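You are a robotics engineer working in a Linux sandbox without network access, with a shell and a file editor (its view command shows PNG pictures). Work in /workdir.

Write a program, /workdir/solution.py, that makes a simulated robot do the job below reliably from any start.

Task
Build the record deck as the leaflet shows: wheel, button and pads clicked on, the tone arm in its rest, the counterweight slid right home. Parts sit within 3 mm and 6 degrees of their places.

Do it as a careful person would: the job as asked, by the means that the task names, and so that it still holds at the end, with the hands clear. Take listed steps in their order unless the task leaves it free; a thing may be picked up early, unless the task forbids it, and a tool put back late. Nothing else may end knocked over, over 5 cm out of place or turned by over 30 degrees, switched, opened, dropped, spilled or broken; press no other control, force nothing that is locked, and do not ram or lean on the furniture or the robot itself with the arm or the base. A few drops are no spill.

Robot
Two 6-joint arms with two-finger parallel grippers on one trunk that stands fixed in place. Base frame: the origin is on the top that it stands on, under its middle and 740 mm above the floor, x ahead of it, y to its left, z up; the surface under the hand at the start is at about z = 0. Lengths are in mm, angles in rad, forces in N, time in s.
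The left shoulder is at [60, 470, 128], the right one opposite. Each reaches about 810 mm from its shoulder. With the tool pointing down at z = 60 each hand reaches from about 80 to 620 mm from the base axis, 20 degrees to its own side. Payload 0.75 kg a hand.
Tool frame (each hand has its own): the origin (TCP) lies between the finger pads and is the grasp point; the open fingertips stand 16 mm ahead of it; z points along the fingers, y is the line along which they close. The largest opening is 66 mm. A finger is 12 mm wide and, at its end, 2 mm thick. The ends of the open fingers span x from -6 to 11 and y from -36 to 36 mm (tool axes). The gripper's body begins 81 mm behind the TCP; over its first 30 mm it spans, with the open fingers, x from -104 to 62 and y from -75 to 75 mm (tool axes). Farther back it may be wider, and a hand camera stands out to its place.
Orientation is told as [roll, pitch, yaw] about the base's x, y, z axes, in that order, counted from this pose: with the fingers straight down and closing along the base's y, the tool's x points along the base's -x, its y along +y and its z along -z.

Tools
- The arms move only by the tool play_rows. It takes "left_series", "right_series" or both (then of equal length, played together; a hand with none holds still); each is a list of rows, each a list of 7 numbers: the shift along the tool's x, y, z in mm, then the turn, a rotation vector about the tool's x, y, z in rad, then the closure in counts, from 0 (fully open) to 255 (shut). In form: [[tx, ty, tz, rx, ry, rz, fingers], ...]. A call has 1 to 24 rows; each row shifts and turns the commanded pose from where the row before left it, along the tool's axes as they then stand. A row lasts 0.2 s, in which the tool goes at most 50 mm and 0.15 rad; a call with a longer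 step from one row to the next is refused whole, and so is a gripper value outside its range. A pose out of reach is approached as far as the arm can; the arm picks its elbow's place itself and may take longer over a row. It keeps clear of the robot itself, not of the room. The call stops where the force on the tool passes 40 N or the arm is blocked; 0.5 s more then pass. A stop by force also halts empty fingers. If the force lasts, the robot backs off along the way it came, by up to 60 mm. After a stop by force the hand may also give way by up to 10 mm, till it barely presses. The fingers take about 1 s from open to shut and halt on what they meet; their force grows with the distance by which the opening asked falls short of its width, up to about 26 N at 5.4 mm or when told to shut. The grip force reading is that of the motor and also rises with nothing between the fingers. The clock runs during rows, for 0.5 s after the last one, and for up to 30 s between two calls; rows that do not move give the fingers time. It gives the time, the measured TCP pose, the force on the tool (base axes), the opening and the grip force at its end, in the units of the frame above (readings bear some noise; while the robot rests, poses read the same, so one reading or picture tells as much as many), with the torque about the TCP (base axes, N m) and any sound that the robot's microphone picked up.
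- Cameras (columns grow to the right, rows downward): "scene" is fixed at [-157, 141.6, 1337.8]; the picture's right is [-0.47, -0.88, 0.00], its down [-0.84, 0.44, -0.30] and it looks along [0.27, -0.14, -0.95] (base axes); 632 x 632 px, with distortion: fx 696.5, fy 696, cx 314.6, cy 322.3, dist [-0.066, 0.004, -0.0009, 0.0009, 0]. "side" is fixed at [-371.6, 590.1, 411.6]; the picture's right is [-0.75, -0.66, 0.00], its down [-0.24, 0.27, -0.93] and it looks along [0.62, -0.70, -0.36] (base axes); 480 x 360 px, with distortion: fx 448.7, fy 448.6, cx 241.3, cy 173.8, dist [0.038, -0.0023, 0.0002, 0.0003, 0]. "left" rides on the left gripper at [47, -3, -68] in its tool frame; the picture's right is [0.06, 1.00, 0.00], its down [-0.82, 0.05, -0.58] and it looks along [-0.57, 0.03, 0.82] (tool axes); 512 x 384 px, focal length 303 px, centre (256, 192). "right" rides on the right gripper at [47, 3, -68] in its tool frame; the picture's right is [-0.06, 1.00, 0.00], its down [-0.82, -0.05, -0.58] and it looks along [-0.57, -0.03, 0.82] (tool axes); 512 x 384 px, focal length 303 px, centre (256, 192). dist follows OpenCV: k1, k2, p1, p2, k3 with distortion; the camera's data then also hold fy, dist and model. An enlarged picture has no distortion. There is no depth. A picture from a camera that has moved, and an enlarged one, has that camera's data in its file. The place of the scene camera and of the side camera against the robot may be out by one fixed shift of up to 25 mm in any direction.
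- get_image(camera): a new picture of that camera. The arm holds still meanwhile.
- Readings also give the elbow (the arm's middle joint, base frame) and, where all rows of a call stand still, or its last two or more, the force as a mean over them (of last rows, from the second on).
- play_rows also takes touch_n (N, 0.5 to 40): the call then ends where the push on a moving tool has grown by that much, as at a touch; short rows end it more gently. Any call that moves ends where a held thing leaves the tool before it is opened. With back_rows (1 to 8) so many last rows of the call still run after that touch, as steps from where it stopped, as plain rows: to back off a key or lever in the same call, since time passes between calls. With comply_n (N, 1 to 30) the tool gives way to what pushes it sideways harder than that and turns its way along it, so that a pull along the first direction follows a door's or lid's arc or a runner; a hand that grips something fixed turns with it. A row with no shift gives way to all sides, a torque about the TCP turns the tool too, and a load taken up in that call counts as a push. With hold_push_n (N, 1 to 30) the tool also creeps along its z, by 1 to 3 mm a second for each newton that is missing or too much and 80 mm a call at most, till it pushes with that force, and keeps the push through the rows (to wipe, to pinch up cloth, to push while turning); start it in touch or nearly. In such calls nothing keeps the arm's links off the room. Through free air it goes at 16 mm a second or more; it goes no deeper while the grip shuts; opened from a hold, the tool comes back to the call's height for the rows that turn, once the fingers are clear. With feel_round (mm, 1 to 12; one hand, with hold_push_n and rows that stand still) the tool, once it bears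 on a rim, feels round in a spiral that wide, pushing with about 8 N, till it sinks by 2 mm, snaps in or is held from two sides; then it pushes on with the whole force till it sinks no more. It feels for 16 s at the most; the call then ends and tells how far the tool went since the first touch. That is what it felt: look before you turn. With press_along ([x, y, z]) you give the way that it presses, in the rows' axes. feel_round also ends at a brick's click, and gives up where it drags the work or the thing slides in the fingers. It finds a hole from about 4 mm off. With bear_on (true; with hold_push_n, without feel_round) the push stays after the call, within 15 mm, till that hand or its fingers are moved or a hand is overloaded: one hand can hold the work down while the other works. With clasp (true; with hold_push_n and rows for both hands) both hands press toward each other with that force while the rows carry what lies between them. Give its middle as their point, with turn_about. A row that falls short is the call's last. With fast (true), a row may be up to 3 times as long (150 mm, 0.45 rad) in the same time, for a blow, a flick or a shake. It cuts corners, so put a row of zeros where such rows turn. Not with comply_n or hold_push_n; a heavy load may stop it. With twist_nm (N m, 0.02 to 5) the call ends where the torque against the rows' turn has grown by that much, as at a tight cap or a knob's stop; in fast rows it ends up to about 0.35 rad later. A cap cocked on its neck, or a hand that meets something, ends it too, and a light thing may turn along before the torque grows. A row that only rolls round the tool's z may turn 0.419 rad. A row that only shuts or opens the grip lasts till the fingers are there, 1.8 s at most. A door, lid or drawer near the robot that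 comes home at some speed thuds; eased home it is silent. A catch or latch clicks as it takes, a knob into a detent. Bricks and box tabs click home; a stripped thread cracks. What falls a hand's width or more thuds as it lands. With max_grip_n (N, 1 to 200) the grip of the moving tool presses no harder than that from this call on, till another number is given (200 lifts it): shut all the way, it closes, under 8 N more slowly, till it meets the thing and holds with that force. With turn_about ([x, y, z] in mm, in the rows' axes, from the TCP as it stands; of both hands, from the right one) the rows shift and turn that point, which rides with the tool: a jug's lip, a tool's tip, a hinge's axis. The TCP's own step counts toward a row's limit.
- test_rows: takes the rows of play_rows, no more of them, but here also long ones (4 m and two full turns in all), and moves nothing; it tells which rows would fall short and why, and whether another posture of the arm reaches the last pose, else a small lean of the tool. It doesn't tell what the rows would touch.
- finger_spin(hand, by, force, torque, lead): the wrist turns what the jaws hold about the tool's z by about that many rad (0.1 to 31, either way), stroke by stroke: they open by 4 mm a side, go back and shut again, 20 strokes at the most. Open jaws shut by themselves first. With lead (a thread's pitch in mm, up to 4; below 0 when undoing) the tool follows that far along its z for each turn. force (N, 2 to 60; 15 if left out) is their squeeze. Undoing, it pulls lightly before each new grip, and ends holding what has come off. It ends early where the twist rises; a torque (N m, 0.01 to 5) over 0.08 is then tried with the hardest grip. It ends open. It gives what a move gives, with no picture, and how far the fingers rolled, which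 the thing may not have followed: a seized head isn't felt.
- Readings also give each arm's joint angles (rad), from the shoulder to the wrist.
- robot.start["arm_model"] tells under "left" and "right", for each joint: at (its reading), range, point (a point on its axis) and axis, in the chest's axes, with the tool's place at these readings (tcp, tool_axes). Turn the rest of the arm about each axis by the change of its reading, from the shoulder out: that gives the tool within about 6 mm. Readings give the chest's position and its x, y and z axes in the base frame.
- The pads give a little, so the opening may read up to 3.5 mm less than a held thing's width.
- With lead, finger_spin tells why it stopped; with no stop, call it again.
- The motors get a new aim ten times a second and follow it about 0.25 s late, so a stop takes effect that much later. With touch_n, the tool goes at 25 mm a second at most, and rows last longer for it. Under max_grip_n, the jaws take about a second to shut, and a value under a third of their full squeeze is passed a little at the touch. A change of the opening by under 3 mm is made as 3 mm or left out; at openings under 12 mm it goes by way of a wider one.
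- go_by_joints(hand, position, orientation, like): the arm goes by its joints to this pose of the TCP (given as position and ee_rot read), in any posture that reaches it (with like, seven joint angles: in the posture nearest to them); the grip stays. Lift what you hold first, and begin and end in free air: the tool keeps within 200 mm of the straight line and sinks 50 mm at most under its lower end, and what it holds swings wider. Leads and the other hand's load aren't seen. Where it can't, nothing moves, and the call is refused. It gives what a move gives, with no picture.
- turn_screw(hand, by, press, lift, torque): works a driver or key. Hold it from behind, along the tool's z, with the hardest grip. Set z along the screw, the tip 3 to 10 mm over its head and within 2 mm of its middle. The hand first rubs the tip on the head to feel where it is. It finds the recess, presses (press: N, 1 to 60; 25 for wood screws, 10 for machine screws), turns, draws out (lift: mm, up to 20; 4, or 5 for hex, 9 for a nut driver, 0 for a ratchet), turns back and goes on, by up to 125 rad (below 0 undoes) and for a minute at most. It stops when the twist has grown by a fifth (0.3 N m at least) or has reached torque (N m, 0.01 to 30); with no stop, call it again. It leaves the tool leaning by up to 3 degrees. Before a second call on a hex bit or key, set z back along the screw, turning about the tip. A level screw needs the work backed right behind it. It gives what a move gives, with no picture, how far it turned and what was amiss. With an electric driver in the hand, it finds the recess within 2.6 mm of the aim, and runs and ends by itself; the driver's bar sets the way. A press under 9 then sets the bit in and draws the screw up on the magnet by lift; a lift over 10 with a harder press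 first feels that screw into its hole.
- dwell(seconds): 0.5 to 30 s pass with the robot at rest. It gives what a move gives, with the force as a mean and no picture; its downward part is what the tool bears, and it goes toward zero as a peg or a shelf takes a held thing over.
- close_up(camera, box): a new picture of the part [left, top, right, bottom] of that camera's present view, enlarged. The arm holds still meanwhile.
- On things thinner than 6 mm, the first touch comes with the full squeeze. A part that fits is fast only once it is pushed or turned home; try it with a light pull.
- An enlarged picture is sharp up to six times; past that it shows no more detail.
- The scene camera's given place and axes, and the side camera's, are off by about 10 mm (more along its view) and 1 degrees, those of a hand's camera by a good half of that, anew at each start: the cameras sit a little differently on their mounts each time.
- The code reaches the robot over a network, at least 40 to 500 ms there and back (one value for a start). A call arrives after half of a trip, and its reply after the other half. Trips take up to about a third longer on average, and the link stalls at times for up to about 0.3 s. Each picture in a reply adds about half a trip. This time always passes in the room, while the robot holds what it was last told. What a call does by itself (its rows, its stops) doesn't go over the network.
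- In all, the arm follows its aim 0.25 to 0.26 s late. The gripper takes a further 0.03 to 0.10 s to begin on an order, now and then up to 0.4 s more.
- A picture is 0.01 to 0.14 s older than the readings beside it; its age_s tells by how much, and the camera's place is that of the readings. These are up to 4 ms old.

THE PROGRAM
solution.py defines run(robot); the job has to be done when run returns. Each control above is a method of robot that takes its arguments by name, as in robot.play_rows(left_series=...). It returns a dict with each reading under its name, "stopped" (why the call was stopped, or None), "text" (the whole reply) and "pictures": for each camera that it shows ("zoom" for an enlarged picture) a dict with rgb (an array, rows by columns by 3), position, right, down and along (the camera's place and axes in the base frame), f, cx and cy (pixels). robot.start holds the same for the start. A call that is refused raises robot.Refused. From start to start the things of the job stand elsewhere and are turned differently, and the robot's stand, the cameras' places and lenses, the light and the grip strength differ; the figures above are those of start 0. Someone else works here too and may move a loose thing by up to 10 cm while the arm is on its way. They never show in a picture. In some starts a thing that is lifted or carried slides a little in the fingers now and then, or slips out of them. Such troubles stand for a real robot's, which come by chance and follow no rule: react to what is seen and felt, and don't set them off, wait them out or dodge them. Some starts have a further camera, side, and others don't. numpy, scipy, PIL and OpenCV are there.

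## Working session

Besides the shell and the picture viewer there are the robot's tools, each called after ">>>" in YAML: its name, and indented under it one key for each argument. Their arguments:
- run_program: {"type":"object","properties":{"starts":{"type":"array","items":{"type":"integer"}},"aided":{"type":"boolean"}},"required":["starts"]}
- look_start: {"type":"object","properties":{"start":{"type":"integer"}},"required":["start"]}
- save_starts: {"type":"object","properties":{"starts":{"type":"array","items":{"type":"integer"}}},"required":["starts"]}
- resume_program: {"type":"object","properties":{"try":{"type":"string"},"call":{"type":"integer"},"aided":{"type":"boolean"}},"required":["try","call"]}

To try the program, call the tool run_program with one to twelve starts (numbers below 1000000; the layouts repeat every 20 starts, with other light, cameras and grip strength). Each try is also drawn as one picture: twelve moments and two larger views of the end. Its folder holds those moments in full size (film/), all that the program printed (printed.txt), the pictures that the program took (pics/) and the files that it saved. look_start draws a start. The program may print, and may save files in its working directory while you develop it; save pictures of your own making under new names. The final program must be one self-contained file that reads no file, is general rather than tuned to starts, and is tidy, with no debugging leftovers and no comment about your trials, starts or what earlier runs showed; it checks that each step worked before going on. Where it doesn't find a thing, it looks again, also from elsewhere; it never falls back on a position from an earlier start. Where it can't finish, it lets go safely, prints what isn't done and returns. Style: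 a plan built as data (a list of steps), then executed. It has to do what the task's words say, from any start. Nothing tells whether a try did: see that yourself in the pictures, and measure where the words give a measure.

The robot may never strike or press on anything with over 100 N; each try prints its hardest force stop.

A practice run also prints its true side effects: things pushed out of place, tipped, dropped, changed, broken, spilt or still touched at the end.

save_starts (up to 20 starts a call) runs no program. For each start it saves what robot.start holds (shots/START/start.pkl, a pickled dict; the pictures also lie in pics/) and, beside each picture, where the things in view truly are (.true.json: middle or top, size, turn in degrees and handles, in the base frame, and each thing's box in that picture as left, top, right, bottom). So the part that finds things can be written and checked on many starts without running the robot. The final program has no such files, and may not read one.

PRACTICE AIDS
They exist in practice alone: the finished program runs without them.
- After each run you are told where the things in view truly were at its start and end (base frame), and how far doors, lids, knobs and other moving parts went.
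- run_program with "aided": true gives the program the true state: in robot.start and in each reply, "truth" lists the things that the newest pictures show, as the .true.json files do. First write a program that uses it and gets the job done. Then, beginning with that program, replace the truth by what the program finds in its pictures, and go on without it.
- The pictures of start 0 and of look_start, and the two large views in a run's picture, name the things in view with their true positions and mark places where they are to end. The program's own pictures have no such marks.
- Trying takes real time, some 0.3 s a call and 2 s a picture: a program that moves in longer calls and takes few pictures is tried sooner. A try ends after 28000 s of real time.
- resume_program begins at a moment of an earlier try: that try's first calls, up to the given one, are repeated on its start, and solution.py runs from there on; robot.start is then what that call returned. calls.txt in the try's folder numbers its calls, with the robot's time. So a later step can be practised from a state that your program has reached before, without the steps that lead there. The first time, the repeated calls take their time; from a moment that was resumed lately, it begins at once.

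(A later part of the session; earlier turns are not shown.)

```bash
cd /workdir && cat src/40_kinematics.py src/50_parts.py src/55_bench.py
```

```text
# ---------------------------------------------------------------- the arms' kinematics

SHOULDER = {"left": np.array([60.0, 470, 128]), "right": np.array([60.0, -470, 128])}
JOINT_AXES = (Z, Y, Y, Z, Y, Z)
LINKS = np.array([[0, 0, 0], [59.5, 0, 300], [0, 0, 200], [0, 0, 100], [0, 0, 105], [0, 0, 94.9]])
JOINT_RANGE = np.array([[-175, 175], [-104, 70], [2, 178], [-175, 175], [-105, 126], [-175, 175]]) * DEG
TOOL_DOWN = np.diag([-1.0, 1.0, -1.0])
LINK_WEIGHTS = np.array([0, 0.8, 0.33, 0.4, 0.12, 0.55]) * 9.81e-3
LINK_MIDDLES = np.array([0, 0.7, 0.5, 0.5, 0.5, -0.3])
SAG = np.array([0, 0.21, 0.11, 0.95, 0.47, 0]) * DEG
FRICTION = np.array([0.17, 0.55, 0.48, 0.17, 0.27, 0.22]) * DEG
FRICTION_UNDER_LOAD = np.array([0, 0.09, 0, 0, 0, 0]) * DEG
STIFFNESS = np.array([4, 5.1, 4.3, 1.25, 1.25, 1.25]) / DEG


def chain(hand, q):
    """The six joints' places and axes, and the tool's pose."""
    p, R, places, axes = SHOULDER[hand], np.eye(3), [], []
    for angle, axis, link in zip(q, JOINT_AXES, LINKS):
        places.append(p)
        axes.append(R @ axis)
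        R = R @ turn(axis * angle)
        p = p + R @ link
    return np.array(places), np.array(axes), pose(p, R)


def jacobian(hand, q):
    places, axes, T = chain(hand, q)
    return np.c_[np.cross(axes, T[:3, 3] - places), axes].T


def postures(hand, T):
    """The elbow-up joint angles (two wrist flips) that put the tool at T; none if out of reach."""
    wrist = T[:3, 3] - T[:3, 2] * LINKS[4:, 2].sum() - SHOULDER[hand]
    upper, fore, bend = norm(LINKS[1]), LINKS[2:4, 2].sum(), math.atan2(LINKS[1, 0], LINKS[1, 2])
    cosine = (wrist @ wrist - upper ** 2 - fore ** 2) / (2 * upper * fore)
    if abs(cosine) > 0.995:
        return []
    elbow = math.acos(cosine)
    waist = math.atan2(wrist[1], wrist[0])
    shoulder = (math.atan2(math.hypot(wrist[0], wrist[1]), wrist[2]) - bend
                - math.atan2(fore * math.sin(elbow), upper + fore * cosine))
    M = (turn(Z * waist) @ turn(Y * (shoulder + elbow + bend))).T @ T[:3, :3]
    roll, pitch = math.atan2(M[1, 2], M[0, 2]), math.acos(float(np.clip(M[2, 2], -1, 1)))
    spin = math.atan2(M[2, 1], -M[2, 0])
    return [np.array([waist, shoulder, elbow + bend, wrap(roll + flip), math.cos(flip) * pitch, wrap(spin + flip)])
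            for flip in (0, math.pi)]


def joint_room(q):
    """The least distance of any joint from its end."""
    return float(np.minimum(q - JOINT_RANGE[:, 0], JOINT_RANGE[:, 1] - q).min())


def told_pose(reply, hand):
    return pose(reply[hand + "_position"], Rotation.from_euler("xyz", reply[hand + "_ee_rot"]).as_matrix() @ TOOL_DOWN)


def joint_signs(hand):
    return np.array([-1, 1, 1, -1, 1, -1]) if hand == "left" else np.ones(6)


def told_joints(reply, hand):
    return np.delete(np.array(reply[hand + "_joint angles"], float), 2) * joint_signs(hand)


def joints_at(hand, T, near):
    """The joint angles for T that lie nearest to some others (those themselves if T is out of reach)."""
    return min(postures(hand, T) or [near], key=lambda q: norm(q - near))


def slack_band(hand, q):
    """The middle and the half width of the band in which a joint's aim can lie without moving it."""
    places, axes, T = chain(hand, q)
    middles = places + (np.vstack([places[1:], T[:3, 3]]) - places) * LINK_MIDDLES[:, None]
    levers = np.array([LINK_WEIGHTS[j:] @ (middles[j:] - places[j]) for j in range(6)])
    torques = axes[:, 1] * levers[:, 0] - axes[:, 0] * levers[:, 1]
    return -SAG * torques, FRICTION + FRICTION_UNDER_LOAD * abs(torques)


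def steering(levers, axis):
    """Two light joints that steer a point across an axis, and the least lever that they have."""
    across = levers[:3] - np.outer(axis, axis @ levers[:3])
    pairs = [(pair, np.linalg.svd(across[:, pair], compute_uv=False)[-1]) for pair in ([3, 4], [0, 4], [0, 3])]
    return pairs[0] if pairs[0][1] > 85 else max(pairs, key=lambda pair: pair[1])
# ---------------------------------------------------------------- the kit and the gripper

def turned(*sections, start=0.0, low=0.0, high=0.0, **more):
    """A stack of cylinders, each given as (radius, top z), with chamfers at its low and high end."""
    profile = []
    for radius, top in sections:
        profile += [(radius, start), (radius, top)]
        start = top
    if low:
        r, z = profile[0]
        profile[:1] = [(r - low, z), (r, z + low)]
    if high:
        r, z = profile[-1]
        profile[-1:] = [(r, z - high), (r - high, z)]
    return Lathe(profile, **more)


def ring(radius, x, y):
    return Lathe([(radius, 0)] * 2, place=pose((x, y, 0)))


BEARING_AT, PILLAR_AT, REST_AT = (0, 35), (45, -95), (-35, -95)
WHEEL_AT, BUTTON_AT = (71.6, 106.7), (-79.15, -56)
DECK_HEIGHT = 38.0
THIRDS = [pose(rotation=turn(Z * k * 120 * DEG)) for k in range(3)]

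PLINTH = Shape(block((-100, -135, -22), (100, 135, 0), paint="walnut"),
               ring(8.5, *BEARING_AT), ring(6.1, *PILLAR_AT), ring(5.14, *REST_AT),
               *[turned((9, 2.6), (3, 14), high=1.2, place=pose((*at, 0))) for at in (WHEEL_AT, BUTTON_AT)])
BEARING = Shape(turned((7.9, 22), (12, 31), low=0.8, rims=[(5.35, 31), (4.2, 29.8), (4.2, 0)], bore=4.1, paint="brass"))
SPINDLE = Shape(turned((4, 31), (10, 39), (3.5, 73), low=0.8, high=1.7, paint="steel"))
WHEEL = Shape(turned((7, 16), rims=[(3.2, 0)], paint="brass"), turned((11.5, 30), start=16, high=0.8, paint="black"))
BUTTON = Shape(turned((13, 17), high=1.5, rims=[(3.2, 0)], paint="cream"))
PLATTER = Shape(turned((88, 13.8), rims=[(76.7, 0), (76.7, 13.8)], bore=76.65, paint="steel"),
                turned((17, 14), rims=[(3.6, 14)], bore=3.55, paint="steel"),
                *[block((14, -7.5, 0), (77.5, 7.5, 13.8), place=third, paint="steel") for third in THIRDS],
                *[turned((3, 21), start=13.8, high=1, place=third @ pose((56, 0, 0))) for third in THIRDS])
PAD = Shape(turned((11, 12), high=1.5, rims=[(3.2, 0)], paint="red"))
REST = Shape(turned((5, 21), (8, 56), low=0.8, paint="grey"), block((-4, -8.5, 56), (4, 8.5, 63.6), paint="grey"),
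             block((-4, -8.5, 63.6), (4, -5, 72), paint="grey"), block((-4, 5, 63.6), (4, 8.5, 72), paint="grey"))
PILLAR = Shape(turned((5.9, 22), (12, 28), (9, 60), low=1, paint="black"), turned((3, 72), start=60, high=1.5))
TONE_ARM = Shape(turned((11, 20), high=1.5, paint="steel"),
                 turned((4, 34), start=9, place=pose((0, 0, 8), swing(Z, X)), paint="steel"),
                 turned((3.5, 116), start=9, place=pose((0, 0, 8), swing(Z, -X)), paint="steel"),
                 block((-142, -7.8, 8), (-114.2, 7.8, 12), paint="black"), block((-140, -5, -3), (-122, 5, 8)))
WEIGHT = Shape(turned((11.4, 12), rims=[(5.2, 0), (4.2, 1), (5.2, 12), (4.2, 11)], bore=4.1, paint="brass"))

BOARD = block((-140, -110, 0), (140, 110, 8), paint="pine")
LEFT_BOARD = Shape(BOARD, turned((15, 20), start=8, place=pose((40, 0, 0))))
RIGHT_BOARD = Shape(BOARD, *[turned((r, top), start=8, rims=[(r - 5.3, top)], place=pose((x, 75, 0)))
                             for x, r, top in ((-100, 14, 18), (-35, 10, 24), (30, 12, 22), (95, 11, 22))],
                    turned((8, 22), start=8, place=pose((60, -65, 0))), block((-25, -75, 8), (-15, -55, 26)),
                    *[block((-25, y, 26), (-15, y + 5, 33)) for y in (-75, -60)],
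                    *[block((63, y - 2, 8), (87, y + 2, 11)) for y in (17, -7)])


class FingerEnd(Prism):
    """The last stretch of a finger, whose upper border is no edge."""

    def outline(self, eye, step):
        points, tangents = super().outline(eye, step)
        real = points[:, 2] > self.corners[0, 2] + 0.1
        return points[real], tangents[real]


def finger_pair(kind, opening, upper, lower):
    """Two mirrored prisms between sections given as (z, inner x from, to, inner y, outer x from, to, outer y)."""
    return [kind([(x, side * (opening / 2 + y), z) for z, x0, x1, inner, u0, u1, outer in (upper, lower)
                  for x, y in ((x0, inner), (u0, outer), (x1, inner), (u1, outer))]) for side in (-1, 1)]


FINGER_TIP = (14.8, -1.5, 8.9, 0, -1.5, 8.9, 0.5)
FINGER_WAIST = (-8, -10.5, 16, 2.6, -9, 13.6, 10.3)
FINGER_ROOT = (-52, -29, 30, 6, -25, 26, 28)


def finger_ends(opening):
    return Shape(*finger_pair(FingerEnd, opening, FINGER_WAIST, FINGER_TIP))


@functools.lru_cache(64)
def fingers(opening):
    return Shape(*finger_pair(Prism, opening, FINGER_WAIST, FINGER_TIP),
                 *finger_pair(Prism, opening, FINGER_ROOT, FINGER_WAIST))


PALM = Shape(block((-29, -75, -100), (29, 75, -56)), block((-104, -22, -138), (-25, 22, -92)),
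             block((25, -12, -93), (65, 12, -68)), block((-28, -35, -215), (28, 35, -100)))
# ---------------------------------------------------------------- what stands on the bench

class Thing:
    def __init__(self, name, shape, T):
        self.name, self.shape, self.T = name, shape, T

    @property
    def corners(self):
        return apply(self.T, self.shape.corners)


def around(points, margin):
    return (np.reshape(points, (-1, 1, 3)) + margin * np.vstack([np.eye(3), -np.eye(3)])).reshape(-1, 3)


def hidden_by(things):
    """A test of which points these things hide from an eye."""
    def hidden(points, eye):
        found = np.zeros(len(points), bool)
        rays = unit(eye - points)
        for thing in things:
            corners = thing.corners
            middle, radius = corners.mean(axis=0), norm(np.ptp(corners, axis=0)) / 2
            ahead = ((middle - points) * rays).sum(axis=1)
            near = (np.linalg.norm(np.cross(middle - points, rays), axis=1) < radius) & (ahead > -radius) & ~found
            if near.any():
                starts = points + rays * np.maximum(ahead - radius, 0)[:, None]
                found[near] = thing.shape.hides(apply(inv(thing.T), starts[near]), apply(inv(thing.T), eye))
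        return found
    return hidden


class Relief:
    """How high things stand over each square millimetre of the table, widened by some margins."""

    CORNER, SIZE = np.array([-150, -750]), np.array([950, 1500])
    MARGINS = (2, 4, 7, 11, 18)

    def __init__(self, things):
        pieces = [apply(t.T, corners) for t in things for solid in t.shape.solids for corners in solid.pieces()]
        height = np.zeros(self.SIZE[::-1], np.uint8)
        for corners in sorted(pieces, key=lambda c: c[:, 2].max()):
            hull = cv2.convexHull(np.round(corners[:, :2] - self.CORNER).astype(np.int32))
            cv2.fillConvexPoly(height, hull, int(np.clip(round(corners[:, 2].max()), 0, 255)))
        self.maps = {m: cv2.dilate(height, cv2.getStructuringElement(cv2.MORPH_ELLIPSE, (2 * m + 1, 2 * m + 1)))
                     for m in self.MARGINS}

    def under(self, points, margin):
        x, y = np.clip(np.round(points[:, :2] - self.CORNER).astype(int), 0, self.SIZE - 1).T
        height = self.maps[margin][y, x]
        return np.where(height == 255, 700.0, height)

    def gap(self, points, margin):
        """The least height of some points over what lies within a margin of them."""
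        return float((points[:, 2] - self.under(points, margin)).min())

    def room(self, points, gap=1.0):
        """The widest margin that the points keep."""
        kept = 0
        for margin in self.MARGINS:
            if self.gap(points, margin) < gap:
                break
            kept = margin
        return kept


class Bench(dict):
    """The things on the table by their names, and which of them are seated on which."""

    def __init__(self):
        super().__init__()
        self.seated = {}

    def add(self, name, shape, T):
        self[name] = Thing(name, shape, T)

    def others(self, *things):
        return [thing for thing in self.values() if thing not in things]

    def relief(self, *without):
        return Relief(self.others(*without))

    def place(self, name, T):
        """Notes where a thing is; what is seated on it goes along."""
        step, self[name].T = T @ inv(self[name].T), T
        for part, onto in self.seated.items():
            if onto == name:
                self.place(part, step @ self[part].T)


@functools.lru_cache(None)
def gripper_points(opening):
    ends, roots = fingers(opening).solids[:2], fingers(opening).solids[2:]
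    palm = [points + 3 * normals for points, normals in (solid.skin(12) for solid in PALM.solids)]
    return np.vstack([s.skin(3.5)[0] for s in ends] + [s.skin(9)[0] for s in roots] + palm)


def link_points(hand, q):
    """Points round the forearm and the wrist."""
    places = chain(hand, q)[0]
    line = np.vstack([np.linspace(places[2], places[4], 12), np.linspace(places[4], places[5], 5)[:2]])
    return (line[:, None] + 36 * np.array([X, -X, Y, -Y, -Z])).reshape(-1, 3)
```

```bash
cd /workdir && cat src/60_hand.py
```

```text
# ---------------------------------------------------------------- one arm with its gripper and camera

# What an arm's readings don't tell: six joint offsets, a step of the camera's mount, a step of the arm's base.
FLAW_SPREAD = np.r_[np.array([0.5, 0.4, 0.4, 2, 2, 2]) * DEG, 5, 5, 5, np.full(3, 0.6 * DEG),
                    5, 4, 1.5, np.array([0.3, 0.4, 0.1]) * DEG]
FULL_OPENING = 66.0
SHAKE = 1.3


class Setback(Exception):
    """Something went otherwise than planned."""


def closure_for(opening):
    return int(np.clip(round(255 * (1 - opening / FULL_OPENING)), 0, 255))


class Hand:
    """Poses are true ones, in the base frame, unless they are called told (as the motors read them)."""

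    def __init__(self, robot, name):
        self.robot, self.name = robot, name
        self.flaws = np.zeros(len(FLAW_SPREAD))
        self.note(robot.start)
        self.told_mount = inv(self.told) @ View(robot.start["pictures"][name]).told
        self.aim, self.closure, self.trim = self.told, 0, np.zeros(6)
        self.load, self.load_pose, self.heard_click = None, None, False

    def note(self, reply):
        self.reply = reply
        self.told = told_pose(reply, self.name)
        self.q = joints_at(self.name, self.told, told_joints(reply, self.name))
        self.opening = reply[self.name + "_gripper_width"]
        return reply

    def tool_at(self, q, flaws=None):
        flaws = self.flaws if flaws is None else flaws
        return nudged(chain(self.name, q + flaws[:6])[2], flaws[12:], SHOULDER[self.name])

    def mount(self, flaws=None):
        return self.told_mount @ nudged(np.eye(4), (self.flaws if flaws is None else flaws)[6:12])

    @property
    def tool(self):
        return self.tool_at(self.q)

    @property
    def held(self):
        """The pose of the load."""
        return self.tool @ self.load_pose

    def postures(self, T):
        """The joint readings at which the tool truly is at T."""
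        base = nudged(np.eye(4), self.flaws[12:], SHOULDER[self.name])
        return [q - self.flaws[:6] for q in postures(self.name, inv(base) @ T)]

    def joints_for(self, T, near):
        return min(self.postures(T) or [near], key=lambda q: norm(q - near))

    def posture(self, T, near=None):
        """A sound posture for T (if given, close to another), or None."""
        sound = [q for q in self.postures(T) if joint_room(q) > 4 * DEG and abs(q[4]) > 10 * DEG and q[2] > 24 * DEG
                 and (near is None or (abs(q - near).max() < 50 * DEG and q[4] * near[4] > 0))]
        return min(sound, key=lambda q: abs(q[3]) + 0.4 * abs(q[5]), default=None)

    def body(self, opening=None):
        """Points on the gripper and on what it holds, in the tool's frame."""
        points = gripper_points(round(self.opening if opening is None else opening))
        return points if self.load is None else np.vstack([points, apply(self.load_pose, self.load.shape.corners)])

    def raised(self, q, level):
        """A posture like q in which the hand is above a level, drawn in if the arm would be too short."""
        T = self.tool_at(q)
        rise = level - apply(T, self.body())[:, 2].min()
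        inward = unit((SHOULDER[self.name] - chain(self.name, q)[0][4]) * (1, 1, 0))
        for draw in (0, 0.2, -0.2, 0.4, 0.7, -0.5, 1.0):
            higher = q if rise < 1 else self.posture(shifted(T, rise * (Z + draw * inward)), q)
            if higher is not None:
                return higher
        return None

    def is_clear(self, start, end, relief, margin, gap):
        """Whether the joints' straight way between two postures keeps clear of things."""
        body = self.body()
        return all(relief.gap(np.vstack([apply(self.tool_at(q), body), link_points(self.name, q)]), margin) > gap
                   for q in np.linspace(start, end, 2 + int(abs(end - start).max() / (2 * DEG))))

    def transit(self, goal, relief):
        """Goes to a posture: straight up, over everything by the joints, and straight down."""
        for level in (0, 70, 100, 130, 170, 220, 290):
            up, over = self.raised(self.q, level), self.raised(goal, level)
            if (up is not None and over is not None and self.is_clear(up, over, relief, 18, 22)
                    and self.is_clear(self.q, up, relief, 2, -4) and self.is_clear(over, goal, relief, 2, 0)):
                if up is not self.q:
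                    self.move((self.tool_at(up), 120))
                self.travel(over)
                if over is not goal:
                    self.move((self.tool_at(goal), 100))
                return
        raise Setback(f"the {self.name} arm has no clear way")

    def travel(self, q):
        """Goes by the joints to these readings."""
        middle, half = slack_band(self.name, q)
        ahead = q + middle + half * np.clip((q - self.q) / FRICTION, -1, 1)
        aim = chain(self.name, ahead)[2]
        self.arrive(self.robot.go_by_joints(
            hand=self.name, position=aim[:3, 3].tolist(),
            orientation=Rotation.from_matrix(aim[:3, :3] @ TOOL_DOWN).as_euler("xyz").tolist(),
            like=np.insert(ahead * joint_signs(self.name), 2, 0).tolist()), aim)

    def anchor(self):
        """Tells the arm to stay where it is, whatever it was aiming at."""
        self.travel(self.q)

    def play(self, aims, **options):
        """Plays rows through some aims for the joints."""
        rows, ends = [], [self.aim]
        for aim in aims:
            way = difference(chain(self.name, aim)[2], ends[-1])
            start, count = ends[-1], 1 + int(max(norm(way[:3]) / 48, norm(way[3:]) / 0.14))
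            for k in range(count):
                step = inv(ends[-1]) @ nudged(start, way * (k + 1) / count)
                shift, spin = step[:3, 3].round(1), turn_of(step).round(4)
                rows.append([*shift.tolist(), *spin.tolist(), self.closure])
                ends.append(ends[-1] @ pose(shift, turn(spin)))
        for first in range(0, len(rows), 24):
            reply = self.robot.play_rows(**{self.name + "_series": rows[first:first + 24]}, **options)
            self.arrive(reply, ends[min(first + 24, len(rows))])

    def arrive(self, reply, aim):
        self.note(reply)
        self.aim = self.told if reply["stopped"] else aim
        self.heard_click |= bool(re.search("heard.*(snap|click)", reply["text"]))
        if reply["stopped"] or "out of reach" in reply["text"]:
            raise Setback(reply["stopped"] or f"the {self.name} arm fell short")

    def move(self, *legs, loose=(), **options):
        """Goes straight from pose to pose; each leg is (pose, speed in mm a second).

        Each joint is led by what its friction will hold back, but the loose ones are shaken
        instead, so that they give way to the least push.
        """
        start, path = self.tool, [self.q]
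        for end, speed in legs:
            way = difference(end, start)
            count = 1 + int(max(norm(way[:3]) / (0.2 * speed), norm(way[3:]) / 0.12))
            for k in range(count):
                path.append(self.joints_for(nudged(start, way * (k + 1) / count), path[-1]))
            start = end
        aims = []
        for k in [*range(1, len(path)), len(path) - 1]:
            middle, half = slack_band(self.name, path[k])
            ways = np.clip((path[min(k + 1, len(path) - 1)] - path[max(k - 2, 0)]) / (0.25 * FRICTION), -1, 1)
            ways[list(loose)] = SHAKE * (-1) ** len(aims)
            aims.append(path[k] + middle + self.trim + half * ways)
        self.play(aims + [path[-1] + middle + self.trim], **options)

    def levers(self, point):
        """How a point that rides with the tool moves, and how the tool turns, with each joint."""
        J = jacobian(self.name, self.q)
        return np.vstack([J[:3] + np.cross(J[3:].T, point - self.tool[:3, 3]).T, J[3:]])

    def light_joints(self, axis):
        return steering(jacobian(self.name, self.q), axis)[0]

    def ease(self, change, loose, rows=6, bend=0.0):
        """Changes the posture by a little while the loose joints are shaken free of their friction.

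        bend is how far the joints' aims have to lead for a force that the tool is to put on something.
        """
        middle, half = slack_band(self.name, self.q)
        change = change * min(1.0, 3 * DEG / (abs(change).max() + 1e-9))
        ways, rest = np.sign(change), self.q + middle + self.trim + bend
        aims = []
        for k in range(rows):
            ways[loose] = SHAKE * (-1) ** k
            aims.append(rest + change * min(1, (k + 1) / (rows - 3)) + half * ways)
        self.play(aims + [rest + change])

    def correction(self, rider, goal, with_turn):
        """The change of a few joints that takes a frame riding with the tool to a goal: one drives it along
        the goal's z axis, two light ones steer it, and the last may turn it about that axis."""
        axis, light, now = goal[:3, 2], self.light_joints(goal[:3, 2]), self.tool @ rider
        levers, way = self.levers(now[:3, 3]), difference(goal, now)
        drive = max((j for j in range(3) if j not in light), key=lambda j: abs(np.linalg.det(levers[:3, [j, *light]])))
        joints, change = [drive, *light, 5][:3 + with_turn], np.zeros(6)
        rows, wanted = np.vstack([levers[:3], axis @ levers[3:]]), np.r_[way[:3], axis @ way[3:]]
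        change[joints] = np.linalg.solve(rows[:len(joints), joints], wanted[:len(joints)])
        return change, joints[1:]

    def miss(self, rider, goal):
        """Where a frame riding with the tool stands against a goal, in the goal's axes."""
        return difference(inv(goal) @ self.tool @ rider, np.eye(4))

    def settle(self, rider, goal, with_turn=False):
        """Lines a riding frame up with a goal's z axis, and learns by how much the light joints fall short."""
        for _ in range(6):
            change, light = self.correction(rider, goal @ pose(self.miss(rider, goal)[2] * Z), with_turn)
            change[[j not in light for j in range(6)]] = 0
            wanted = self.q + change
            self.ease(change, light)
            self.trim[light] = np.clip(self.trim + 0.6 * (wanted - self.q), -DEG, DEG)[light]
            miss = self.miss(rider, goal)
            if norm(miss[:2]) < 0.4 and not (with_turn and abs(miss[5]) > 0.3 * DEG):
                return

    def drive(self, rider, goal, most, with_turn=False):
        """Drives a riding frame down a goal's z axis in short strokes, pressing harder while it lags.

        Ends at the goal, at a click, or where the most force gets it no farther; gives the way that is left.
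        """
        force, stroke = 0.0, 3.0
        left = self.miss(rider, goal)[2]
        while left > 0.3 and not self.heard_click:
            stroke = min(stroke, left + 1)
            levers = self.levers((self.tool @ rider)[:3, 3])[:3]
            self.ease(*self.correction(rider, goal @ pose((left - stroke) * Z), with_turn),
                      bend=-1e-3 * force * (goal[:3, 2] @ levers) / STIFFNESS)
            gained, left = left - self.miss(rider, goal)[2], self.miss(rider, goal)[2]
            if gained < 0.5 and force >= most:
                break
            lag = 1 - gained / stroke
            force = float(np.clip(force + (5 * lag if lag > 0.3 or lag < 0 else 0), 0, most))
            stroke = 3.0 if lag > 0.3 or force else 6.0
        return left

    def set_opening(self, opening, **options):
        self.closure = closure_for(opening)
        self.play([self.q + slack_band(self.name, self.q)[0] + self.trim], **options)

    def view_of(self, picture):
        view = View(picture)
        view.q = joints_at(self.name, view.told @ inv(self.told_mount), self.q)
        view.tool = self.tool_at(view.q)
        view.camera = view.tool @ self.mount()
        view.cover(fingers(self.opening), view.tool)
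        return view

    def look(self, points=None):
        """The camera's whole picture, or an enlarged one of the part that holds some points."""
        if points is None:
            return self.view_of(self.robot.get_image(camera=self.name)["pictures"][self.name])
        whole = View(self.robot.start["pictures"][self.name], self.tool @ self.mount())
        box = whole.box_round(whole.pixels(points))
        return self.view_of(self.robot.close_up(camera=self.name, box=box)["pictures"]["zoom"])


class Calibration:
    """Finds both arms' flaws and the plinth's place from pictures of the plinth and of the fingers."""

    def __init__(self, hands, plinth):
        self.hands, self.guess, self.plinth = list(hands), plinth, plinth
        self.sightings = []

    def add(self, hand, view, T, information, floor, of_fingers=False):
        """Notes that a view shows the plinth (or the fingers) at T, with a covariance floor."""
        covariance = np.linalg.inv(information + 1e-6 * np.eye(6)) + floor
        whitening = np.linalg.cholesky(np.linalg.inv(covariance)).T
        self.sightings.append((hand, view.q, view.camera, T, whitening, of_fingers))

    def unpack(self, x):
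        flaws = dict(zip(self.hands, x[3:].reshape(len(self.hands), -1) * FLAW_SPREAD))
        return flaws, nudged(self.guess, np.r_[30 * x[:2], 0, 0, 0, 2 * DEG * x[2]])

    def misfits(self, x):
        flaws, plinth = self.unpack(x)
        found = []
        for hand, q, camera, T, whitening, of_fingers in self.sightings:
            seen = inv(hand.mount(flaws[hand]))
            if not of_fingers:
                seen = seen @ inv(hand.tool_at(q, flaws[hand])) @ plinth
            found.append(whitening @ difference(camera @ seen, T))
        return np.array(found)

    def solve(self):
        x = np.zeros(3 + len(self.hands) * len(FLAW_SPREAD))
        for tolerance in (1e6, 300, 30, 12):
            misfits = self.misfits(x)
            trust = np.repeat(1 / (1 + (misfits ** 2).sum(axis=1) / tolerance), 6)
            J = np.array([(self.misfits(x + 1e-4 * e) - misfits).ravel() / 1e-4 for e in np.eye(len(x))]).T
            x -= np.linalg.solve(J.T @ (J * trust[:, None]) + np.eye(len(x)), J.T @ (trust * misfits.ravel()) + x)
        flaws, self.plinth = self.unpack(x)
        for hand in self.hands:
            hand.flaws = flaws[hand]
        return np.linalg.norm(self.misfits(x), axis=1)
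```

```bash
cd /workdir && cat src/70_grasps.py src/75_plan.py src/80_shop.py
```

```text
# ---------------------------------------------------------------- how the parts can be held

FINGER_MIDDLE, PAD_MIDDLE, PAD_END = 3.7, 3.0, 14.8
LEANS = [sign * angle * DEG for angle in (0, 12, 24, 34, 42, 50, 60, 75, 90, 105, 120, 130, 138, 146, 160, 180)
         for sign in ((1, -1) if 0 < angle < 180 else (1,))]
ANY_TURN = [pose(rotation=turn(Z * k * 15 * DEG)) for k in range(24)]
HALF_TURNS = ANY_TURN[::12]
STEEPEST = 58 * DEG
HOVER = 55.0
CAMERA_PLACE = np.array([47.0, 0, -68])
ROOM_COST = {18: 0.0, 11: 0.2, 7: 0.6, 4: 1.6, 2: 4.5}

Grasp = collections.namedtuple("Grasp", "tool width cost")
Hold = collections.namedtuple("Hold", "cost part q opening short")
Carry = collections.namedtuple("Carry", "cost hand grasp take leave")


class Kind:
    """A kind of part.

    Its grips are (width, from z, to z[, place]) of the lines along which the pads may touch it, its crown is
    (opening, z) for fingertips that press it home, its rests are the tilts at which it lies on a level top,
    and its turns are those that leave it the same.
    """

    def __init__(self, shape, grips, crown, rests, turns=ANY_TURN, two_ended=False):
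        self.shape, self.grips, self.crown, self.turns, self.two_ended = shape, grips, crown, turns, two_ended
        self.rests = [self.resting(tilt * DEG) for tilt in rests]
        self.is_round = turns is ANY_TURN
        self.middle = (shape.corners.min(axis=0) + shape.corners.max(axis=0)) / 2 * (Z if self.is_round else 1)

    def resting(self, tilt):
        T = pose(rotation=turn(Y * tilt))
        corners = apply(T, self.shape.corners)
        return shifted(T, -np.r_[corners[:, :2].mean(axis=0), corners[:, 2].min()])

    def aliases(self, T):
        """The poses that leave the part as it is at T; the first has its y axis level."""
        if self.is_round and abs(T[2, 2]) < 0.995:
            level = unit(np.cross(Z, T[:3, 2]))
            T = pose(T[:3, 3], np.c_[np.cross(level, T[:3, 2]), level, T[:3, 2]])
        ends = [T, T @ pose(2 * self.middle, turn(Y * math.pi))] if self.two_ended else [T]
        return [end @ spin for end in ends for spin in self.turns]

    def doubt(self, tool, width):
        """How badly, in mm, the hand's camera tells the sideways place of the part's end in a grasp."""
        eye = apply(tool, CAMERA_PLACE)
        points, tangents = self.shape.outline(eye, 1.5)
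        seen = ~fingers(width - 2).hides(apply(inv(tool), points), CAMERA_PLACE)
        pull = np.cross(tangents[seen], unit(points[seen] - eye))
        rows = np.c_[pull, np.cross(points[seen], pull)] / 0.25
        covariance = np.linalg.inv(rows.T @ rows + np.linalg.inv(spread(2, 3 * DEG)))
        return math.sqrt(covariance[0, 0] + covariance[1, 1])

    def grasps(self):
        """Poses of the tool in the part's frame, the firmest first."""
        found, leans = {}, LEANS if len(self.rests) > 1 or abs(self.rests[0][2, 2]) < 0.9 else LEANS[:5]
        for width, low, high, *place in self.grips:
            place = place[0] if place else np.eye(4)
            line = np.outer(np.arange(low + 0.25, high, 0.5), Z)
            skin = np.vstack([solid.skin(step)[0] for solid, step in zip(fingers(width + 1).solids, (2, 2, 4, 4))])
            for lean, bite, level in itertools.product(leans, (3.5, 6, 9, 14), np.linspace(low, high, 7)[1:-1]):
                tool = pose(level * Z, turn(Y * lean) @ TOOL_DOWN) @ pose((-PAD_MIDDLE, 0, bite - PAD_END))
                x, _, z = apply(inv(tool), line).T
                held = 0.5 * ((abs(x - PAD_MIDDLE) < 5.5) & (z > -8) & (z < PAD_END - 1)).sum()
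                tool = place @ tool
                key = (round(lean, 2), *np.round(tool[:3, 3] / 2.5), *np.round(tool[:3, 1]))
                if held >= 5 and key not in found and self.shape.depth(apply(tool, skin)).max() < 0:
                    found[key] = Grasp(tool, width, 36 / min(held, 18) + 2 / bite + 6 * self.doubt(tool, width))
        return sorted(found.values(), key=lambda grasp: grasp.cost)


KINDS = {
    "bearing": Kind(BEARING, [(24, 22, 31), (15.8, 1, 21)], (15, 31), (0, 80.5, 180)),
    "spindle": Kind(SPINDLE, [(7, 41, 71), (20, 31, 39)], (13, 39), (90,)),
    "wheel": Kind(WHEEL, [(23, 16, 29.5)], (8, 30), (0, 90, 180)),
    "button": Kind(BUTTON, [(26, 0, 15.5)], (8, 17), (0, 90, 180)),
    "platter": Kind(PLATTER, [(15, 0, 13.8, pose((27, 0, 0)) @ half) for half in HALF_TURNS], (22, 14), (0,), THIRDS),
    "pad": Kind(PAD, [(22, 0, 10.5)], (8, 12), (0, 90, 180)),
    "rest": Kind(REST, [(17, 56, 72)], (12, 72), (90,), HALF_TURNS),
    "pillar": Kind(PILLAR, [(18, 30, 60)], (12, 60), (95.4,)),
    "tone arm": Kind(TONE_ARM, [(22, 0, 18.5, half) for half in HALF_TURNS], (8, 20), (0,), [np.eye(4)]),
    "weight": Kind(WEIGHT, [(22.8, 0, 12)], None, (0, 90), two_ended=True),
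}


def strain(q):
    """A cost for working in a posture that is nearly stretched, nearly singular or near a joint's end."""
    elbow, wrist, room = q[2] / DEG, abs(q[4]) / DEG, joint_room(q) / DEG
    return max(0, 65 - elbow) ** 2 / 150 + max(0, 30 - wrist) / 8 + max(0, 14 - room) / 4


class Station:
    """Some poses of a part, at one of which it is to be taken or, given the way out, to be left.

    The hand may let go of it as far as leeway short of its place.
    """

    def __init__(self, poses, relief, way_out=None, leeway=0):
        self.poses, self.relief, self.way_out, self.leeway = poses, relief, way_out, leeway
        self.holds = {}

    def hold(self, hand, grasp):
        """The cheapest way for a hand to have the part here in this grasp, or None."""
        key = hand.name, grasp.tool.tobytes()
        if key not in self.holds:
            best = None
            for part in self.poses:
                best = self.hold_at(hand, grasp, part, best.cost if best else math.inf) or best
            self.holds[key] = best
        return self.holds[key]

    def hold_at(self, hand, grasp, part, limit):
        tool, way_out = part @ grasp.tool, self.way_out
        lean = angle_between(tool[:3, 2], -Z)
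        q = hand.posture(tool) if lean < STEEPEST else None
        if q is None:
            return None
        cost = strain(q) + (lean / (35 * DEG)) ** 2 + 0.1 * abs(q[3]) + 0.05 * abs(q[5])
        if way_out is not None:
            cost += max(0, 80 - steering(jacobian(hand.name, q), way_out)[1]) / 12
        if cost >= limit:
            return None
        back = -HOVER * tool[:3, 2]
        ends = [hand.posture(shifted(tool, way), q) for way in (back, 40 * (Z if way_out is None else way_out))]
        if any(end is None for end in ends) or self.relief.gap(link_points(hand.name, q), 18) < 10:
            return None
        cost += 0.3 * sum(strain(end) for end in ends)
        ways = [0.2 * back, 0.5 * back, back]
        if way_out is None:
            choices = [(grasp.width + extra, 0, price) for extra, price in ((18, 0), (12, 0.4), (8, 1.5))]
        else:
            choices = [(grasp.width + 9, short, 0.25 * short) for short in range(0, int(self.leeway) + 1, 2)]
            ways += [12 * way_out, 30 * way_out]
        best = None
        for opening, short, price in choices:
            if cost + price >= limit:
                break
            points = apply(tool, gripper_points(round(opening))) + (short * way_out if short else 0)
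            room = self.relief.room(points, 1.5)
            room = room and min(room, self.relief.room(np.vstack([points + way for way in ways]), 1.5))
            if room and cost + price + ROOM_COST[room] < limit:
                limit = cost + price + ROOM_COST[room]
                best = Hold(limit, part, q, opening, short)
        return best


def best_carry(hands, kind, source, target, limit=math.inf):
    """The cheapest way, under a limit, to bring a part from one station to another in one grasp, or None."""
    best = None
    for grasp, hand in itertools.product(kind.grasps, hands):
        if grasp.cost >= limit:
            break
        take = source.hold(hand, grasp)
        leave = take and grasp.cost + take.cost < limit and target.hold(hand, grasp)
        if leave and grasp.cost + take.cost + leave.cost < limit:
            limit = grasp.cost + take.cost + leave.cost
            best = Carry(limit, hand, grasp, take, leave)
    return best


def free_spots(relief, hand, radius, count=2):
    """Level places on the table or the boards with room for a part, the best for this hand first."""
    disc = np.array([r * turn(Z * a)[:, 0] for r in (0, 0.5, 1) for a in np.arange(16) * math.pi / 8])
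    rated = []
    for x, y in itertools.product(range(110, 441, 15), range(-480, 481, 15)):
        spot = np.array([x, y, 0.0])
        reach = norm((spot - SHOULDER[hand.name])[:2])
        floor = relief.under(spot + radius * disc, 2)
        if 250 < reach < 480 and floor.max() < 12 and np.ptp(floor) < 2 and np.ptp(relief.under(spot + radius * disc, 7)) < 2:
            crowd = sum(np.minimum(relief.under(spot + r * disc, 18), 90).mean() for r in (60, 120))
            rated.append((crowd + abs(reach - 360) / 10, x, y, floor.max()))
    spots = []
    for _, *spot in sorted(rated):
        if len(spots) < count and all(norm(other - spot) > 90 for other in spots):
            spots.append(np.array(spot))
    return spots


def stopovers(relief, hand, kind):
    """Poses in which a part could be set down."""
    radius = 6 + max(np.hypot(*apply(rest, kind.shape.corners)[:, :2].T).max() for rest in kind.rests)
    return [pose(spot, turn(Z * yaw)) @ rest for spot in free_spots(relief, hand, radius) for rest in kind.rests
            for yaw in (np.arange(12) * 30 * DEG if abs(rest[2, 2]) < 0.99 or not kind.is_round else [0])]


def best_detour(hands, kind, source, target, limit):
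    """The first carry of the cheapest way by a stopover; failing that, of one that at least sets the part free."""
    best, stops = None, [T for hand in hands for T in stopovers(source.relief, hand, kind)]
    for T in stops:
        onward = best_carry(hands, kind, Station(kind.aliases(T), source.relief), target, limit - 3)
        first = onward and best_carry(hands, kind, source, Station(kind.aliases(T), source.relief, Z, 4), limit - onward.cost)
        if first:
            best, limit = first, first.cost + onward.cost
    if best is None and limit == math.inf:
        best = best_carry(hands, kind, source, Station([A for T in stops for A in kind.aliases(T)], source.relief, Z, 4))
    return best
# ---------------------------------------------------------------- the leaflet's steps

# A part goes onto another, to a seat in that one's frame, by sliding a depth along the seat's z axis.
Step = collections.namedtuple("Step", "part onto seat depth clicks", defaults=[False])

PLAN = [
    Step("bearing", "plinth", pose((*BEARING_AT, -21)), 21),
    Step("spindle", "bearing", pose(), 31),
    Step("wheel", "plinth", pose((*WHEEL_AT, 2.6)), 11.4, clicks=True),
    Step("button", "plinth", pose((*BUTTON_AT, 2.6)), 11.4, clicks=True),
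    Step("platter", "spindle", pose((0, 0, 39)), 34),
    Step("pad 1", "platter", THIRDS[0] @ pose((56, 0, 13.8)), 7.2, clicks=True),
    Step("pad 2", "platter", THIRDS[2] @ pose((56, 0, 13.8)), 7.2, clicks=True),
    Step("pad 3", "platter", THIRDS[1] @ pose((56, 0, 13.8)), 7.2, clicks=True),
    Step("rest", "plinth", pose((*REST_AT, -21)), 21),
    Step("pillar", "plinth", pose((*PILLAR_AT, -21)), 21),
    Step("tone arm", "pillar", pose((0, 0, 60)), 12),
    Step("weight", "tone arm", pose((11, 0, 8), swing(Z, X)), 23),
]


def kind_of(name):
    return KINDS[name.rstrip(" 123")]
# ---------------------------------------------------------------- the robot at its bench

PARKED = {"left": pose((330, 560, 260), TOOL_DOWN), "right": pose((330, -560, 260), TOOL_DOWN)}


class Shop:
    """Both hands and what is known of the bench."""

    def __init__(self, robot):
        self.robot, self.bench = robot, Bench()
        self.hands = [Hand(robot, name) for name in SHOULDER]

    def park(self, hand):
        if norm(hand.tool[:3, 3] - PARKED[hand.name][:3, 3]) > 40:
            hand.transit(hand.posture(PARKED[hand.name]), self.bench.relief(hand.load))

    def go(self, hand, T, near=None):
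        """Takes a hand to a pose, with the other one out of the way."""
        q = hand.posture(T, near)
        if q is None:
            raise Setback(f"the {hand.name} arm can't get there")
        for other in self.hands:
            if other is not hand:
                self.park(other)
        hand.transit(q, self.bench.relief(hand.load))

    def confirm(self, part, hand, moved=False):
        """Measures a loose part from where the hand is; it has to be about where it was thought to be."""
        view = hand.look(around(part.corners, 10))
        hidden, middle = hidden_by(self.bench.others(part)), part.corners.mean(axis=0)
        upright, is_round = abs(part.T[2, 2]) > 0.999, kind_of(part.name).is_round
        slack = spread(3, (0.4 if upright else 3) * DEG, (1e-4 if upright and is_round else 4 * DEG), rise=1.2)
        starts = (part.T, slide(part.shape, part.T, view, 10, 0.7, hidden))
        T, support, *_ = max((fit(part.shape, T, [view], slack, 3, 0.6, hidden, middle) for T in starts), key=lambda f: f.evidence)
        if support < 0.25:
            raise Setback("it isn't where it was")
        way, part.T = norm(apply(T @ inv(part.T), middle) - middle), T
        if way > 5 and not moved:
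            raise Setback("it has been moved")

    def refit(self, thing, views, about, *ignored):
        """Measures anew where a standing thing is."""
        slack = spread(1.5, 1e-4, 1e-4 if thing.name in ("bearing", "spindle", "pillar") else 0.6 * DEG, rise=0.02)
        T, support, *_ = fit(thing.shape, thing.T, views, slack, 2, 0.8, hidden_by(self.bench.others(thing, *ignored)), about)
        if support < 0.2:
            raise Setback(f"the {thing.name} isn't where it was")
        self.bench.place(thing.name, T)
```

```bash
cd /workdir && cat src/85_work.py dev/world.py; cat L
```

```text
# ---------------------------------------------------------------- putting one part in its place

PAD_POINT = np.array([PAD_MIDDLE, 0, 10.0])
SEARCH = [(0, 0), (0, 0), (0.9, 0), (-0.9, 0), (0, 0.9), (0, -0.9)]


class Fitter:
    """Does one step of the plan."""

    def __init__(self, shop, step):
        self.shop, self.bench, self.hands = shop, shop.bench, shop.hands
        self.step, self.kind = step, kind_of(step.part)
        self.part, self.receiver = self.bench[step.part], self.bench[step.onto]

    @property
    def seat(self):
        return self.receiver.T @ self.step.seat

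    @property
    def mouth(self):
        """Where the part's end begins to slide onto its seat."""
        return self.seat @ pose(self.step.depth * Z)

    def target(self):
        way_out = self.seat[:3, 2]
        return Station([self.seat @ spin for spin in self.kind.turns], self.bench.relief(self.part), way_out,
                       min(10, self.step.depth - 6) if way_out[2] > 0.9 else 0)

    def fetch(self):
        """Takes the part in a grasp in which it can be seated; it may be set down and taken anew for that."""
        for _ in range(4):
            target = self.target()
            source = Station(self.kind.aliases(self.part.T), target.relief)
            direct = best_carry(self.hands, self.kind, source, target)
            detour = None
            if direct is None or direct.cost > 11:
                detour = best_detour(self.hands, self.kind, source, target, direct.cost - 2 if direct else math.inf)
            if detour is None and direct is None:
                raise Setback("no hand can take it")
            hand = self.take(detour or direct)
            if detour is None:
                return hand
            self.set_down(hand, self.kind.aliases(detour.leave.part))
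        raise Setback("it can't be turned the right way")

    def take(self, carry):
        hand, part = carry.hand, self.part
        part.T = carry.take.part
        hand.set_opening(carry.take.opening)
        self.shop.go(hand, part.T @ carry.grasp.tool @ pose(-HOVER * Z), carry.take.q)
        self.shop.confirm(part, hand)
        tool = part.T @ carry.grasp.tool
        hand.move((tool @ pose(-16 * Z), 60), (tool, 30))
        hand.set_opening(0)
        if abs(hand.opening + 1.5 - carry.grasp.width) > 3:
            self.let_go(hand, carry.take.opening)
            raise Setback("the fingers didn't close on it")
        hand.load, hand.load_pose = part, inv(hand.tool) @ part.T
        hand.move((shifted(hand.tool, 18 * Z), 25), loose=hand.light_joints(Z))
        hand.move((shifted(hand.tool, 30 * Z), 60))
        self.inspect(hand, firm=False)
        return hand

    def inspect(self, hand, firm=True):
        """Measures how the part sits in the fingers, in which it may have slid or swung."""
        view = hand.look(around(apply(hand.held, self.part.shape.corners), 5))
        axes, pivot = np.kron(np.eye(2), view.tool[:3, :3]), apply(view.tool, PAD_POINT)
        slack = axes @ np.diag(np.r_[2, 0.8, 2, np.array([2, 4, 2]) * DEG] ** 2) @ axes.T
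        guesses = [(3, 0, 0.1)] * firm + [(1.5, 0, 1)] + [(0, angle, 1) for angle in (8, -8, 18, -18, 30, -30)]
        rated = []
        for favour, angle, looseness in guesses:
            T = nudged(view.tool @ hand.load_pose, np.r_[0, 0, 0, view.tool[:3, 1] * angle * DEG], pivot)
            found = fit(self.part.shape, T, [view], slack * looseness ** 2, 3 * looseness, 0.5, about=pivot)
            rated.append((favour + found.evidence, found))
        best = max(rated, key=lambda r: r[0])[1]
        if best.support < 0.22:
            raise Setback("it isn't seen in the fingers")
        hand.load_pose = inv(view.tool) @ best.T
        return best

    def hold_for(self, hand, station):
        hold = station.hold(hand, Grasp(inv(hand.load_pose), hand.opening + 1.5, 0))
        if hold is None:
            raise Setback("it can't be brought there as it is held")
        return hold

    def set_down(self, hand, poses):
        hold = self.hold_for(hand, Station(poses, self.bench.relief(self.part), Z, 4))
        tool = shifted(hold.part @ inv(hand.load_pose), hold.short * Z)
        self.shop.go(hand, shifted(tool, 40 * Z), hold.q)
        hand.move((shifted(tool, 10 * Z), 60), (tool, 20))
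        self.let_go(hand, hold.opening)
        self.part.T = hold.part
        self.shop.confirm(self.part, hand, moved=True)

    def let_go(self, hand, opening):
        if hand.load:
            self.part.T = hand.held
        hand.set_opening(opening)
        hand.load = None
        hand.move((hand.tool @ pose(-12 * Z), 30), (hand.tool @ pose(-HOVER * Z), 80))

    def sight(self, hand, hold):
        """Looks past the load at the seat, and notes where the thing that has it stands."""
        mouth, R = self.mouth[:3, 3], (hold.part @ inv(hand.load_pose))[:3, :3]
        relief, body = self.bench.relief(self.part), hand.body()
        load = [Thing("load", self.part.shape, hand.load_pose)]
        for ahead, aside in itertools.product((105, 130, 160), (30, -30, 45, -45, 60, -60)):
            T = pose(mouth - R @ (8, aside, ahead), R)
            seen = apply(inv(T), around(mouth, 5))
            if (hand.posture(T, hold.q) is not None and relief.gap(apply(T, body), 11) > 12
                    and hidden_by(load)(seen, hand.mount()[:3, 3]).sum() < 2):
                break
        else:
            return
        self.shop.go(hand, T, hold.q)
        views = [hand.look(), hand.look(around(mouth, 24))]
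        for view in views:
            view.cover(self.part.shape, view.tool @ hand.load_pose)
        self.shop.refit(self.receiver, views, mouth, self.part)

    def insert(self, hand):
        """Slips the part onto its seat, slides it home as far as the fingers have room, and lets go."""
        self.sight(hand, self.hold_for(hand, self.target()))
        hold = self.hold_for(hand, self.target())
        spin, axis = inv(self.seat) @ hold.part, self.seat[:3, 2]
        self.shop.go(hand, shifted(self.mouth @ spin @ inv(hand.load_pose), 22 * axis), hold.q)
        for offset in SEARCH:
            self.inspect(hand)
            goal = self.mouth @ pose((*offset, 0)) @ spin
            hand.move((shifted(goal @ inv(hand.load_pose), 6 * axis), 25))
            if self.slip_on(hand, goal):
                break
            hand.move((shifted(hand.tool, 16 * axis), 25))
        else:
            raise Setback("it doesn't slip onto its seat")
        grip = pose(apply(inv(hand.load_pose), PAD_POINT)[2] * Z)
        hand.drive(hand.load_pose @ grip, self.seat @ pose(hold.short * Z) @ spin @ grip, 18, not self.kind.is_round)
        self.let_go(hand, hold.opening)

    def slip_on(self, hand, goal):
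        """Brings the part's end through the mouth; tells whether it went in."""
        with_turn = not self.kind.is_round
        hand.settle(hand.load_pose, goal, with_turn)
        for _ in range(3):
            depth = min(-3.5, hand.miss(hand.load_pose, goal)[2] - 3)
            hand.ease(*hand.correction(hand.load_pose, goal @ pose(depth * Z), with_turn), 9)
            if hand.miss(hand.load_pose, goal)[2] < -1.7:
                self.inspect(hand)
                miss = hand.miss(hand.load_pose, goal)
                if miss[2] < -1.5 or norm(miss[:2]) > 2.5:
                    return norm(miss[:2]) < 2.5
        return False

    def standing_out(self, hand):
        """Looks how far the part stands out from its place; None if it isn't on its seat."""
        step, shape, axis = self.step, self.part.shape, self.seat[:3, 2]
        nearest = min((self.seat @ spin for spin in self.kind.turns), key=lambda T: norm(difference(T, self.part.T)[3:]))
        home = self.seat if self.kind.is_round else nearest
        view = hand.look(around(apply(home, shape.corners), step.depth / 2 + 5))
        slack = spread(0.5, 1.5 * DEG, 1e-4 if self.kind.is_round else 3 * DEG, axis, 2)
        hidden = hidden_by(self.bench.others(self.part))
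        T, support, *_ = max((fit(shape, shifted(home, out * axis), [view], slack, 1.5, 0.6, hidden)
                             for out in np.arange(0, step.depth, 2.5)), key=lambda f: f.evidence)
        miss = difference(inv(home) @ T, np.eye(4))
        if support < 0.25 or norm(miss[:2]) > 2 or norm(miss[3:]) > 4.5 * DEG:
            return None
        self.part.T = shifted(home, miss[2] * axis)
        return miss[2]

    def press(self):
        """Presses on the part with two fingertips till it clicks or goes no farther; gives the hand."""
        opening, top = self.kind.crown
        relief = self.bench.relief(self.part)
        station = Station([self.part.T @ spin for spin in ANY_TURN], relief, Z)
        grasps = [Grasp(pose(top * Z, turn(Y * lean * DEG) @ TOOL_DOWN) @ pose((-FINGER_MIDDLE, 0, -PAD_END)), opening - 9, 0)
                  for lean in (0, 10, -10, 20, -20)]
        holds = [(station.hold(hand, grasp), hand, grasp) for hand in self.hands for grasp in grasps]
        hold, hand, grasp = min((h for h in holds if h[0]), key=lambda h: h[0].cost, default=(None,) * 3)
        if hold is None:
            raise Setback("no hand can press it")
        tool = hold.part @ grasp.tool
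        hand.set_opening(opening)
        self.shop.go(hand, shifted(tool, 20 * Z), hold.q)
        hand.move((shifted(tool, 6 * Z), 40))
        crown = hold.part @ pose(top * Z)
        tips, out = inv(tool) @ crown, apply(inv(self.seat), self.part.T[:3, 3])[2]
        hand.settle(tips, crown)
        hand.heard_click = False
        hand.drive(tips, crown @ pose(-(out + 4) * Z), 30)
        hand.move((shifted(hand.tool, 10 * Z), 40), (shifted(hand.tool, 10 * Z) @ pose(-45 * Z), 80))
        return hand

    def secure(self, hand):
        """Presses the part till it is seen to be home and, if it has to, has clicked."""
        clicked = hand.heard_click
        for presses in range(4):
            out = self.standing_out(hand)
            if out is None:
                raise Setback("it isn't on its seat")
            if out < (2.2 if presses else 0.9) and (clicked or not self.step.clicks):
                self.bench.seated[self.step.part] = self.step.onto
                return
            if presses < 3:
                hand = self.press()
                clicked = clicked or hand.heard_click
        raise Setback("it doesn't go home")

    def recover(self, keep):
        """Draws the hands back after a setback. Gives the hand that keeps the part, or finds the part anew."""
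        for hand in self.hands:
            hand.anchor()
            if hand.load and hand.opening < 3:
                hand.load = None
            if hand.load:
                near_seat = norm(hand.held[:3, 3] - self.mouth[:3, 3]) < self.step.depth + 10
                way = self.seat[:3, 2] if near_seat else Z
                hand.move((shifted(hand.tool, (self.step.depth + 15) * way), 20), loose=hand.light_joints(way))
                self.inspect(hand)
                if keep:
                    return hand
                relief = self.bench.relief(self.part)
                self.set_down(hand, [A for T in stopovers(relief, hand, self.kind) for A in self.kind.aliases(T)])
            elif self.bench.relief().gap(apply(hand.tool, hand.body()), 18) < 20:
                self.let_go(hand, hand.opening)
        self.shop.locate(self.part)
        return None

    def run(self, attempts=6):
        """Tells whether the step got done."""
        hand, troubled = None, False
        for attempt in range(attempts):
            try:
                if troubled:
                    hand = self.recover(keep=attempt % 2 == 1)
                hand = hand or self.fetch()
                hand.heard_click = False
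                self.insert(hand)
                self.secure(hand)
                return True
            except Setback as why:
                print(f"{self.step.part}: {why}")
                troubled = True
        return False
NAMES={'bearing':'bearing','spindle':'spindle','spoked':'platter','pillar':'pillar','arm rest':'rest','tone':'tone arm','weight':'weight','wheel':'wheel','button':'button','pad':'pad'}
def true_things(truth,W=np.eye(4)):
    th={}
    for t in truth:
        T=pose(t['centre'][:2]+[t['foot_top_z'][0]],turn(Z*(t['yaw']+90)*DEG))
        if 'plinth' in t['name']: th['plinth']=Thing('plinth',PLINTH,W@shifted(T,Z*38))
        elif 'leaflet' in t['name']: th['leaflet']=Thing('leaflet',Shape(*[block((-97+8*k,-212,0),(97,212,22.2*(k+1))) for k in range(12)]),W@T)
        elif 'board' in t['name']: k='left board' if t['centre'][1]>0 else 'right board'; th[k]=Thing(k,LEFT_BOARD if t['centre'][1]>0 else RIGHT_BOARD,W@T)
        for key,k in NAMES.items():
            if key in t['name']:
                sh=KINDS[k].shape
                if k=='tone arm': T=T@pose((54,0,3))
                elif k=='weight' or t['tilt']:
                    R=turn(Z*t['yaw']*DEG)@turn(-Y*t['tilt']*DEG)
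                    if k=='weight': R=R@swing(Z,Y) if t['foot_top_z'][1]-t['foot_top_z'][0]>15 else np.eye(3)
                    T=pose(t['centre'],R)@pose(-KINDS[k].middle)
                n=k
                if k=='pad': n='pad %d'%(1+sum(x.startswith('pad') for x in th))
                th[n]=Thing(n,sh,W@T)
    th['post']=Thing('post',Shape(turned((32,600))),pose())
    for n in SHOULDER: th[n+' base']=Thing(n+' base',Shape(turned((105,25),(70,90))),pose(SHOULDER[n]*(1,1,0)))
    return th
def load_truth(s):
    d={}
    for c in('left','right','side','scene'):
        p=f'/workdir/shots/{s}/pics/000_{c}.true.json'
        if os.path.exists(p):
            for t in json.load(open(p))['things']: d[(t['name'],*t['centre'])]=t
    return list(d.values())
#!/bin/bash
# L [run-glob] [lines] : head of the newest log
d=${1:-$(ls -d /workdir/runs/* | tail -1)}; [ -d "$d" ] || d=$(ls -d /workdir/runs/$1* | tail -1)
echo $d; head -n ${2:-45} $d/log.txt | cut -c1-${3:-240}
```

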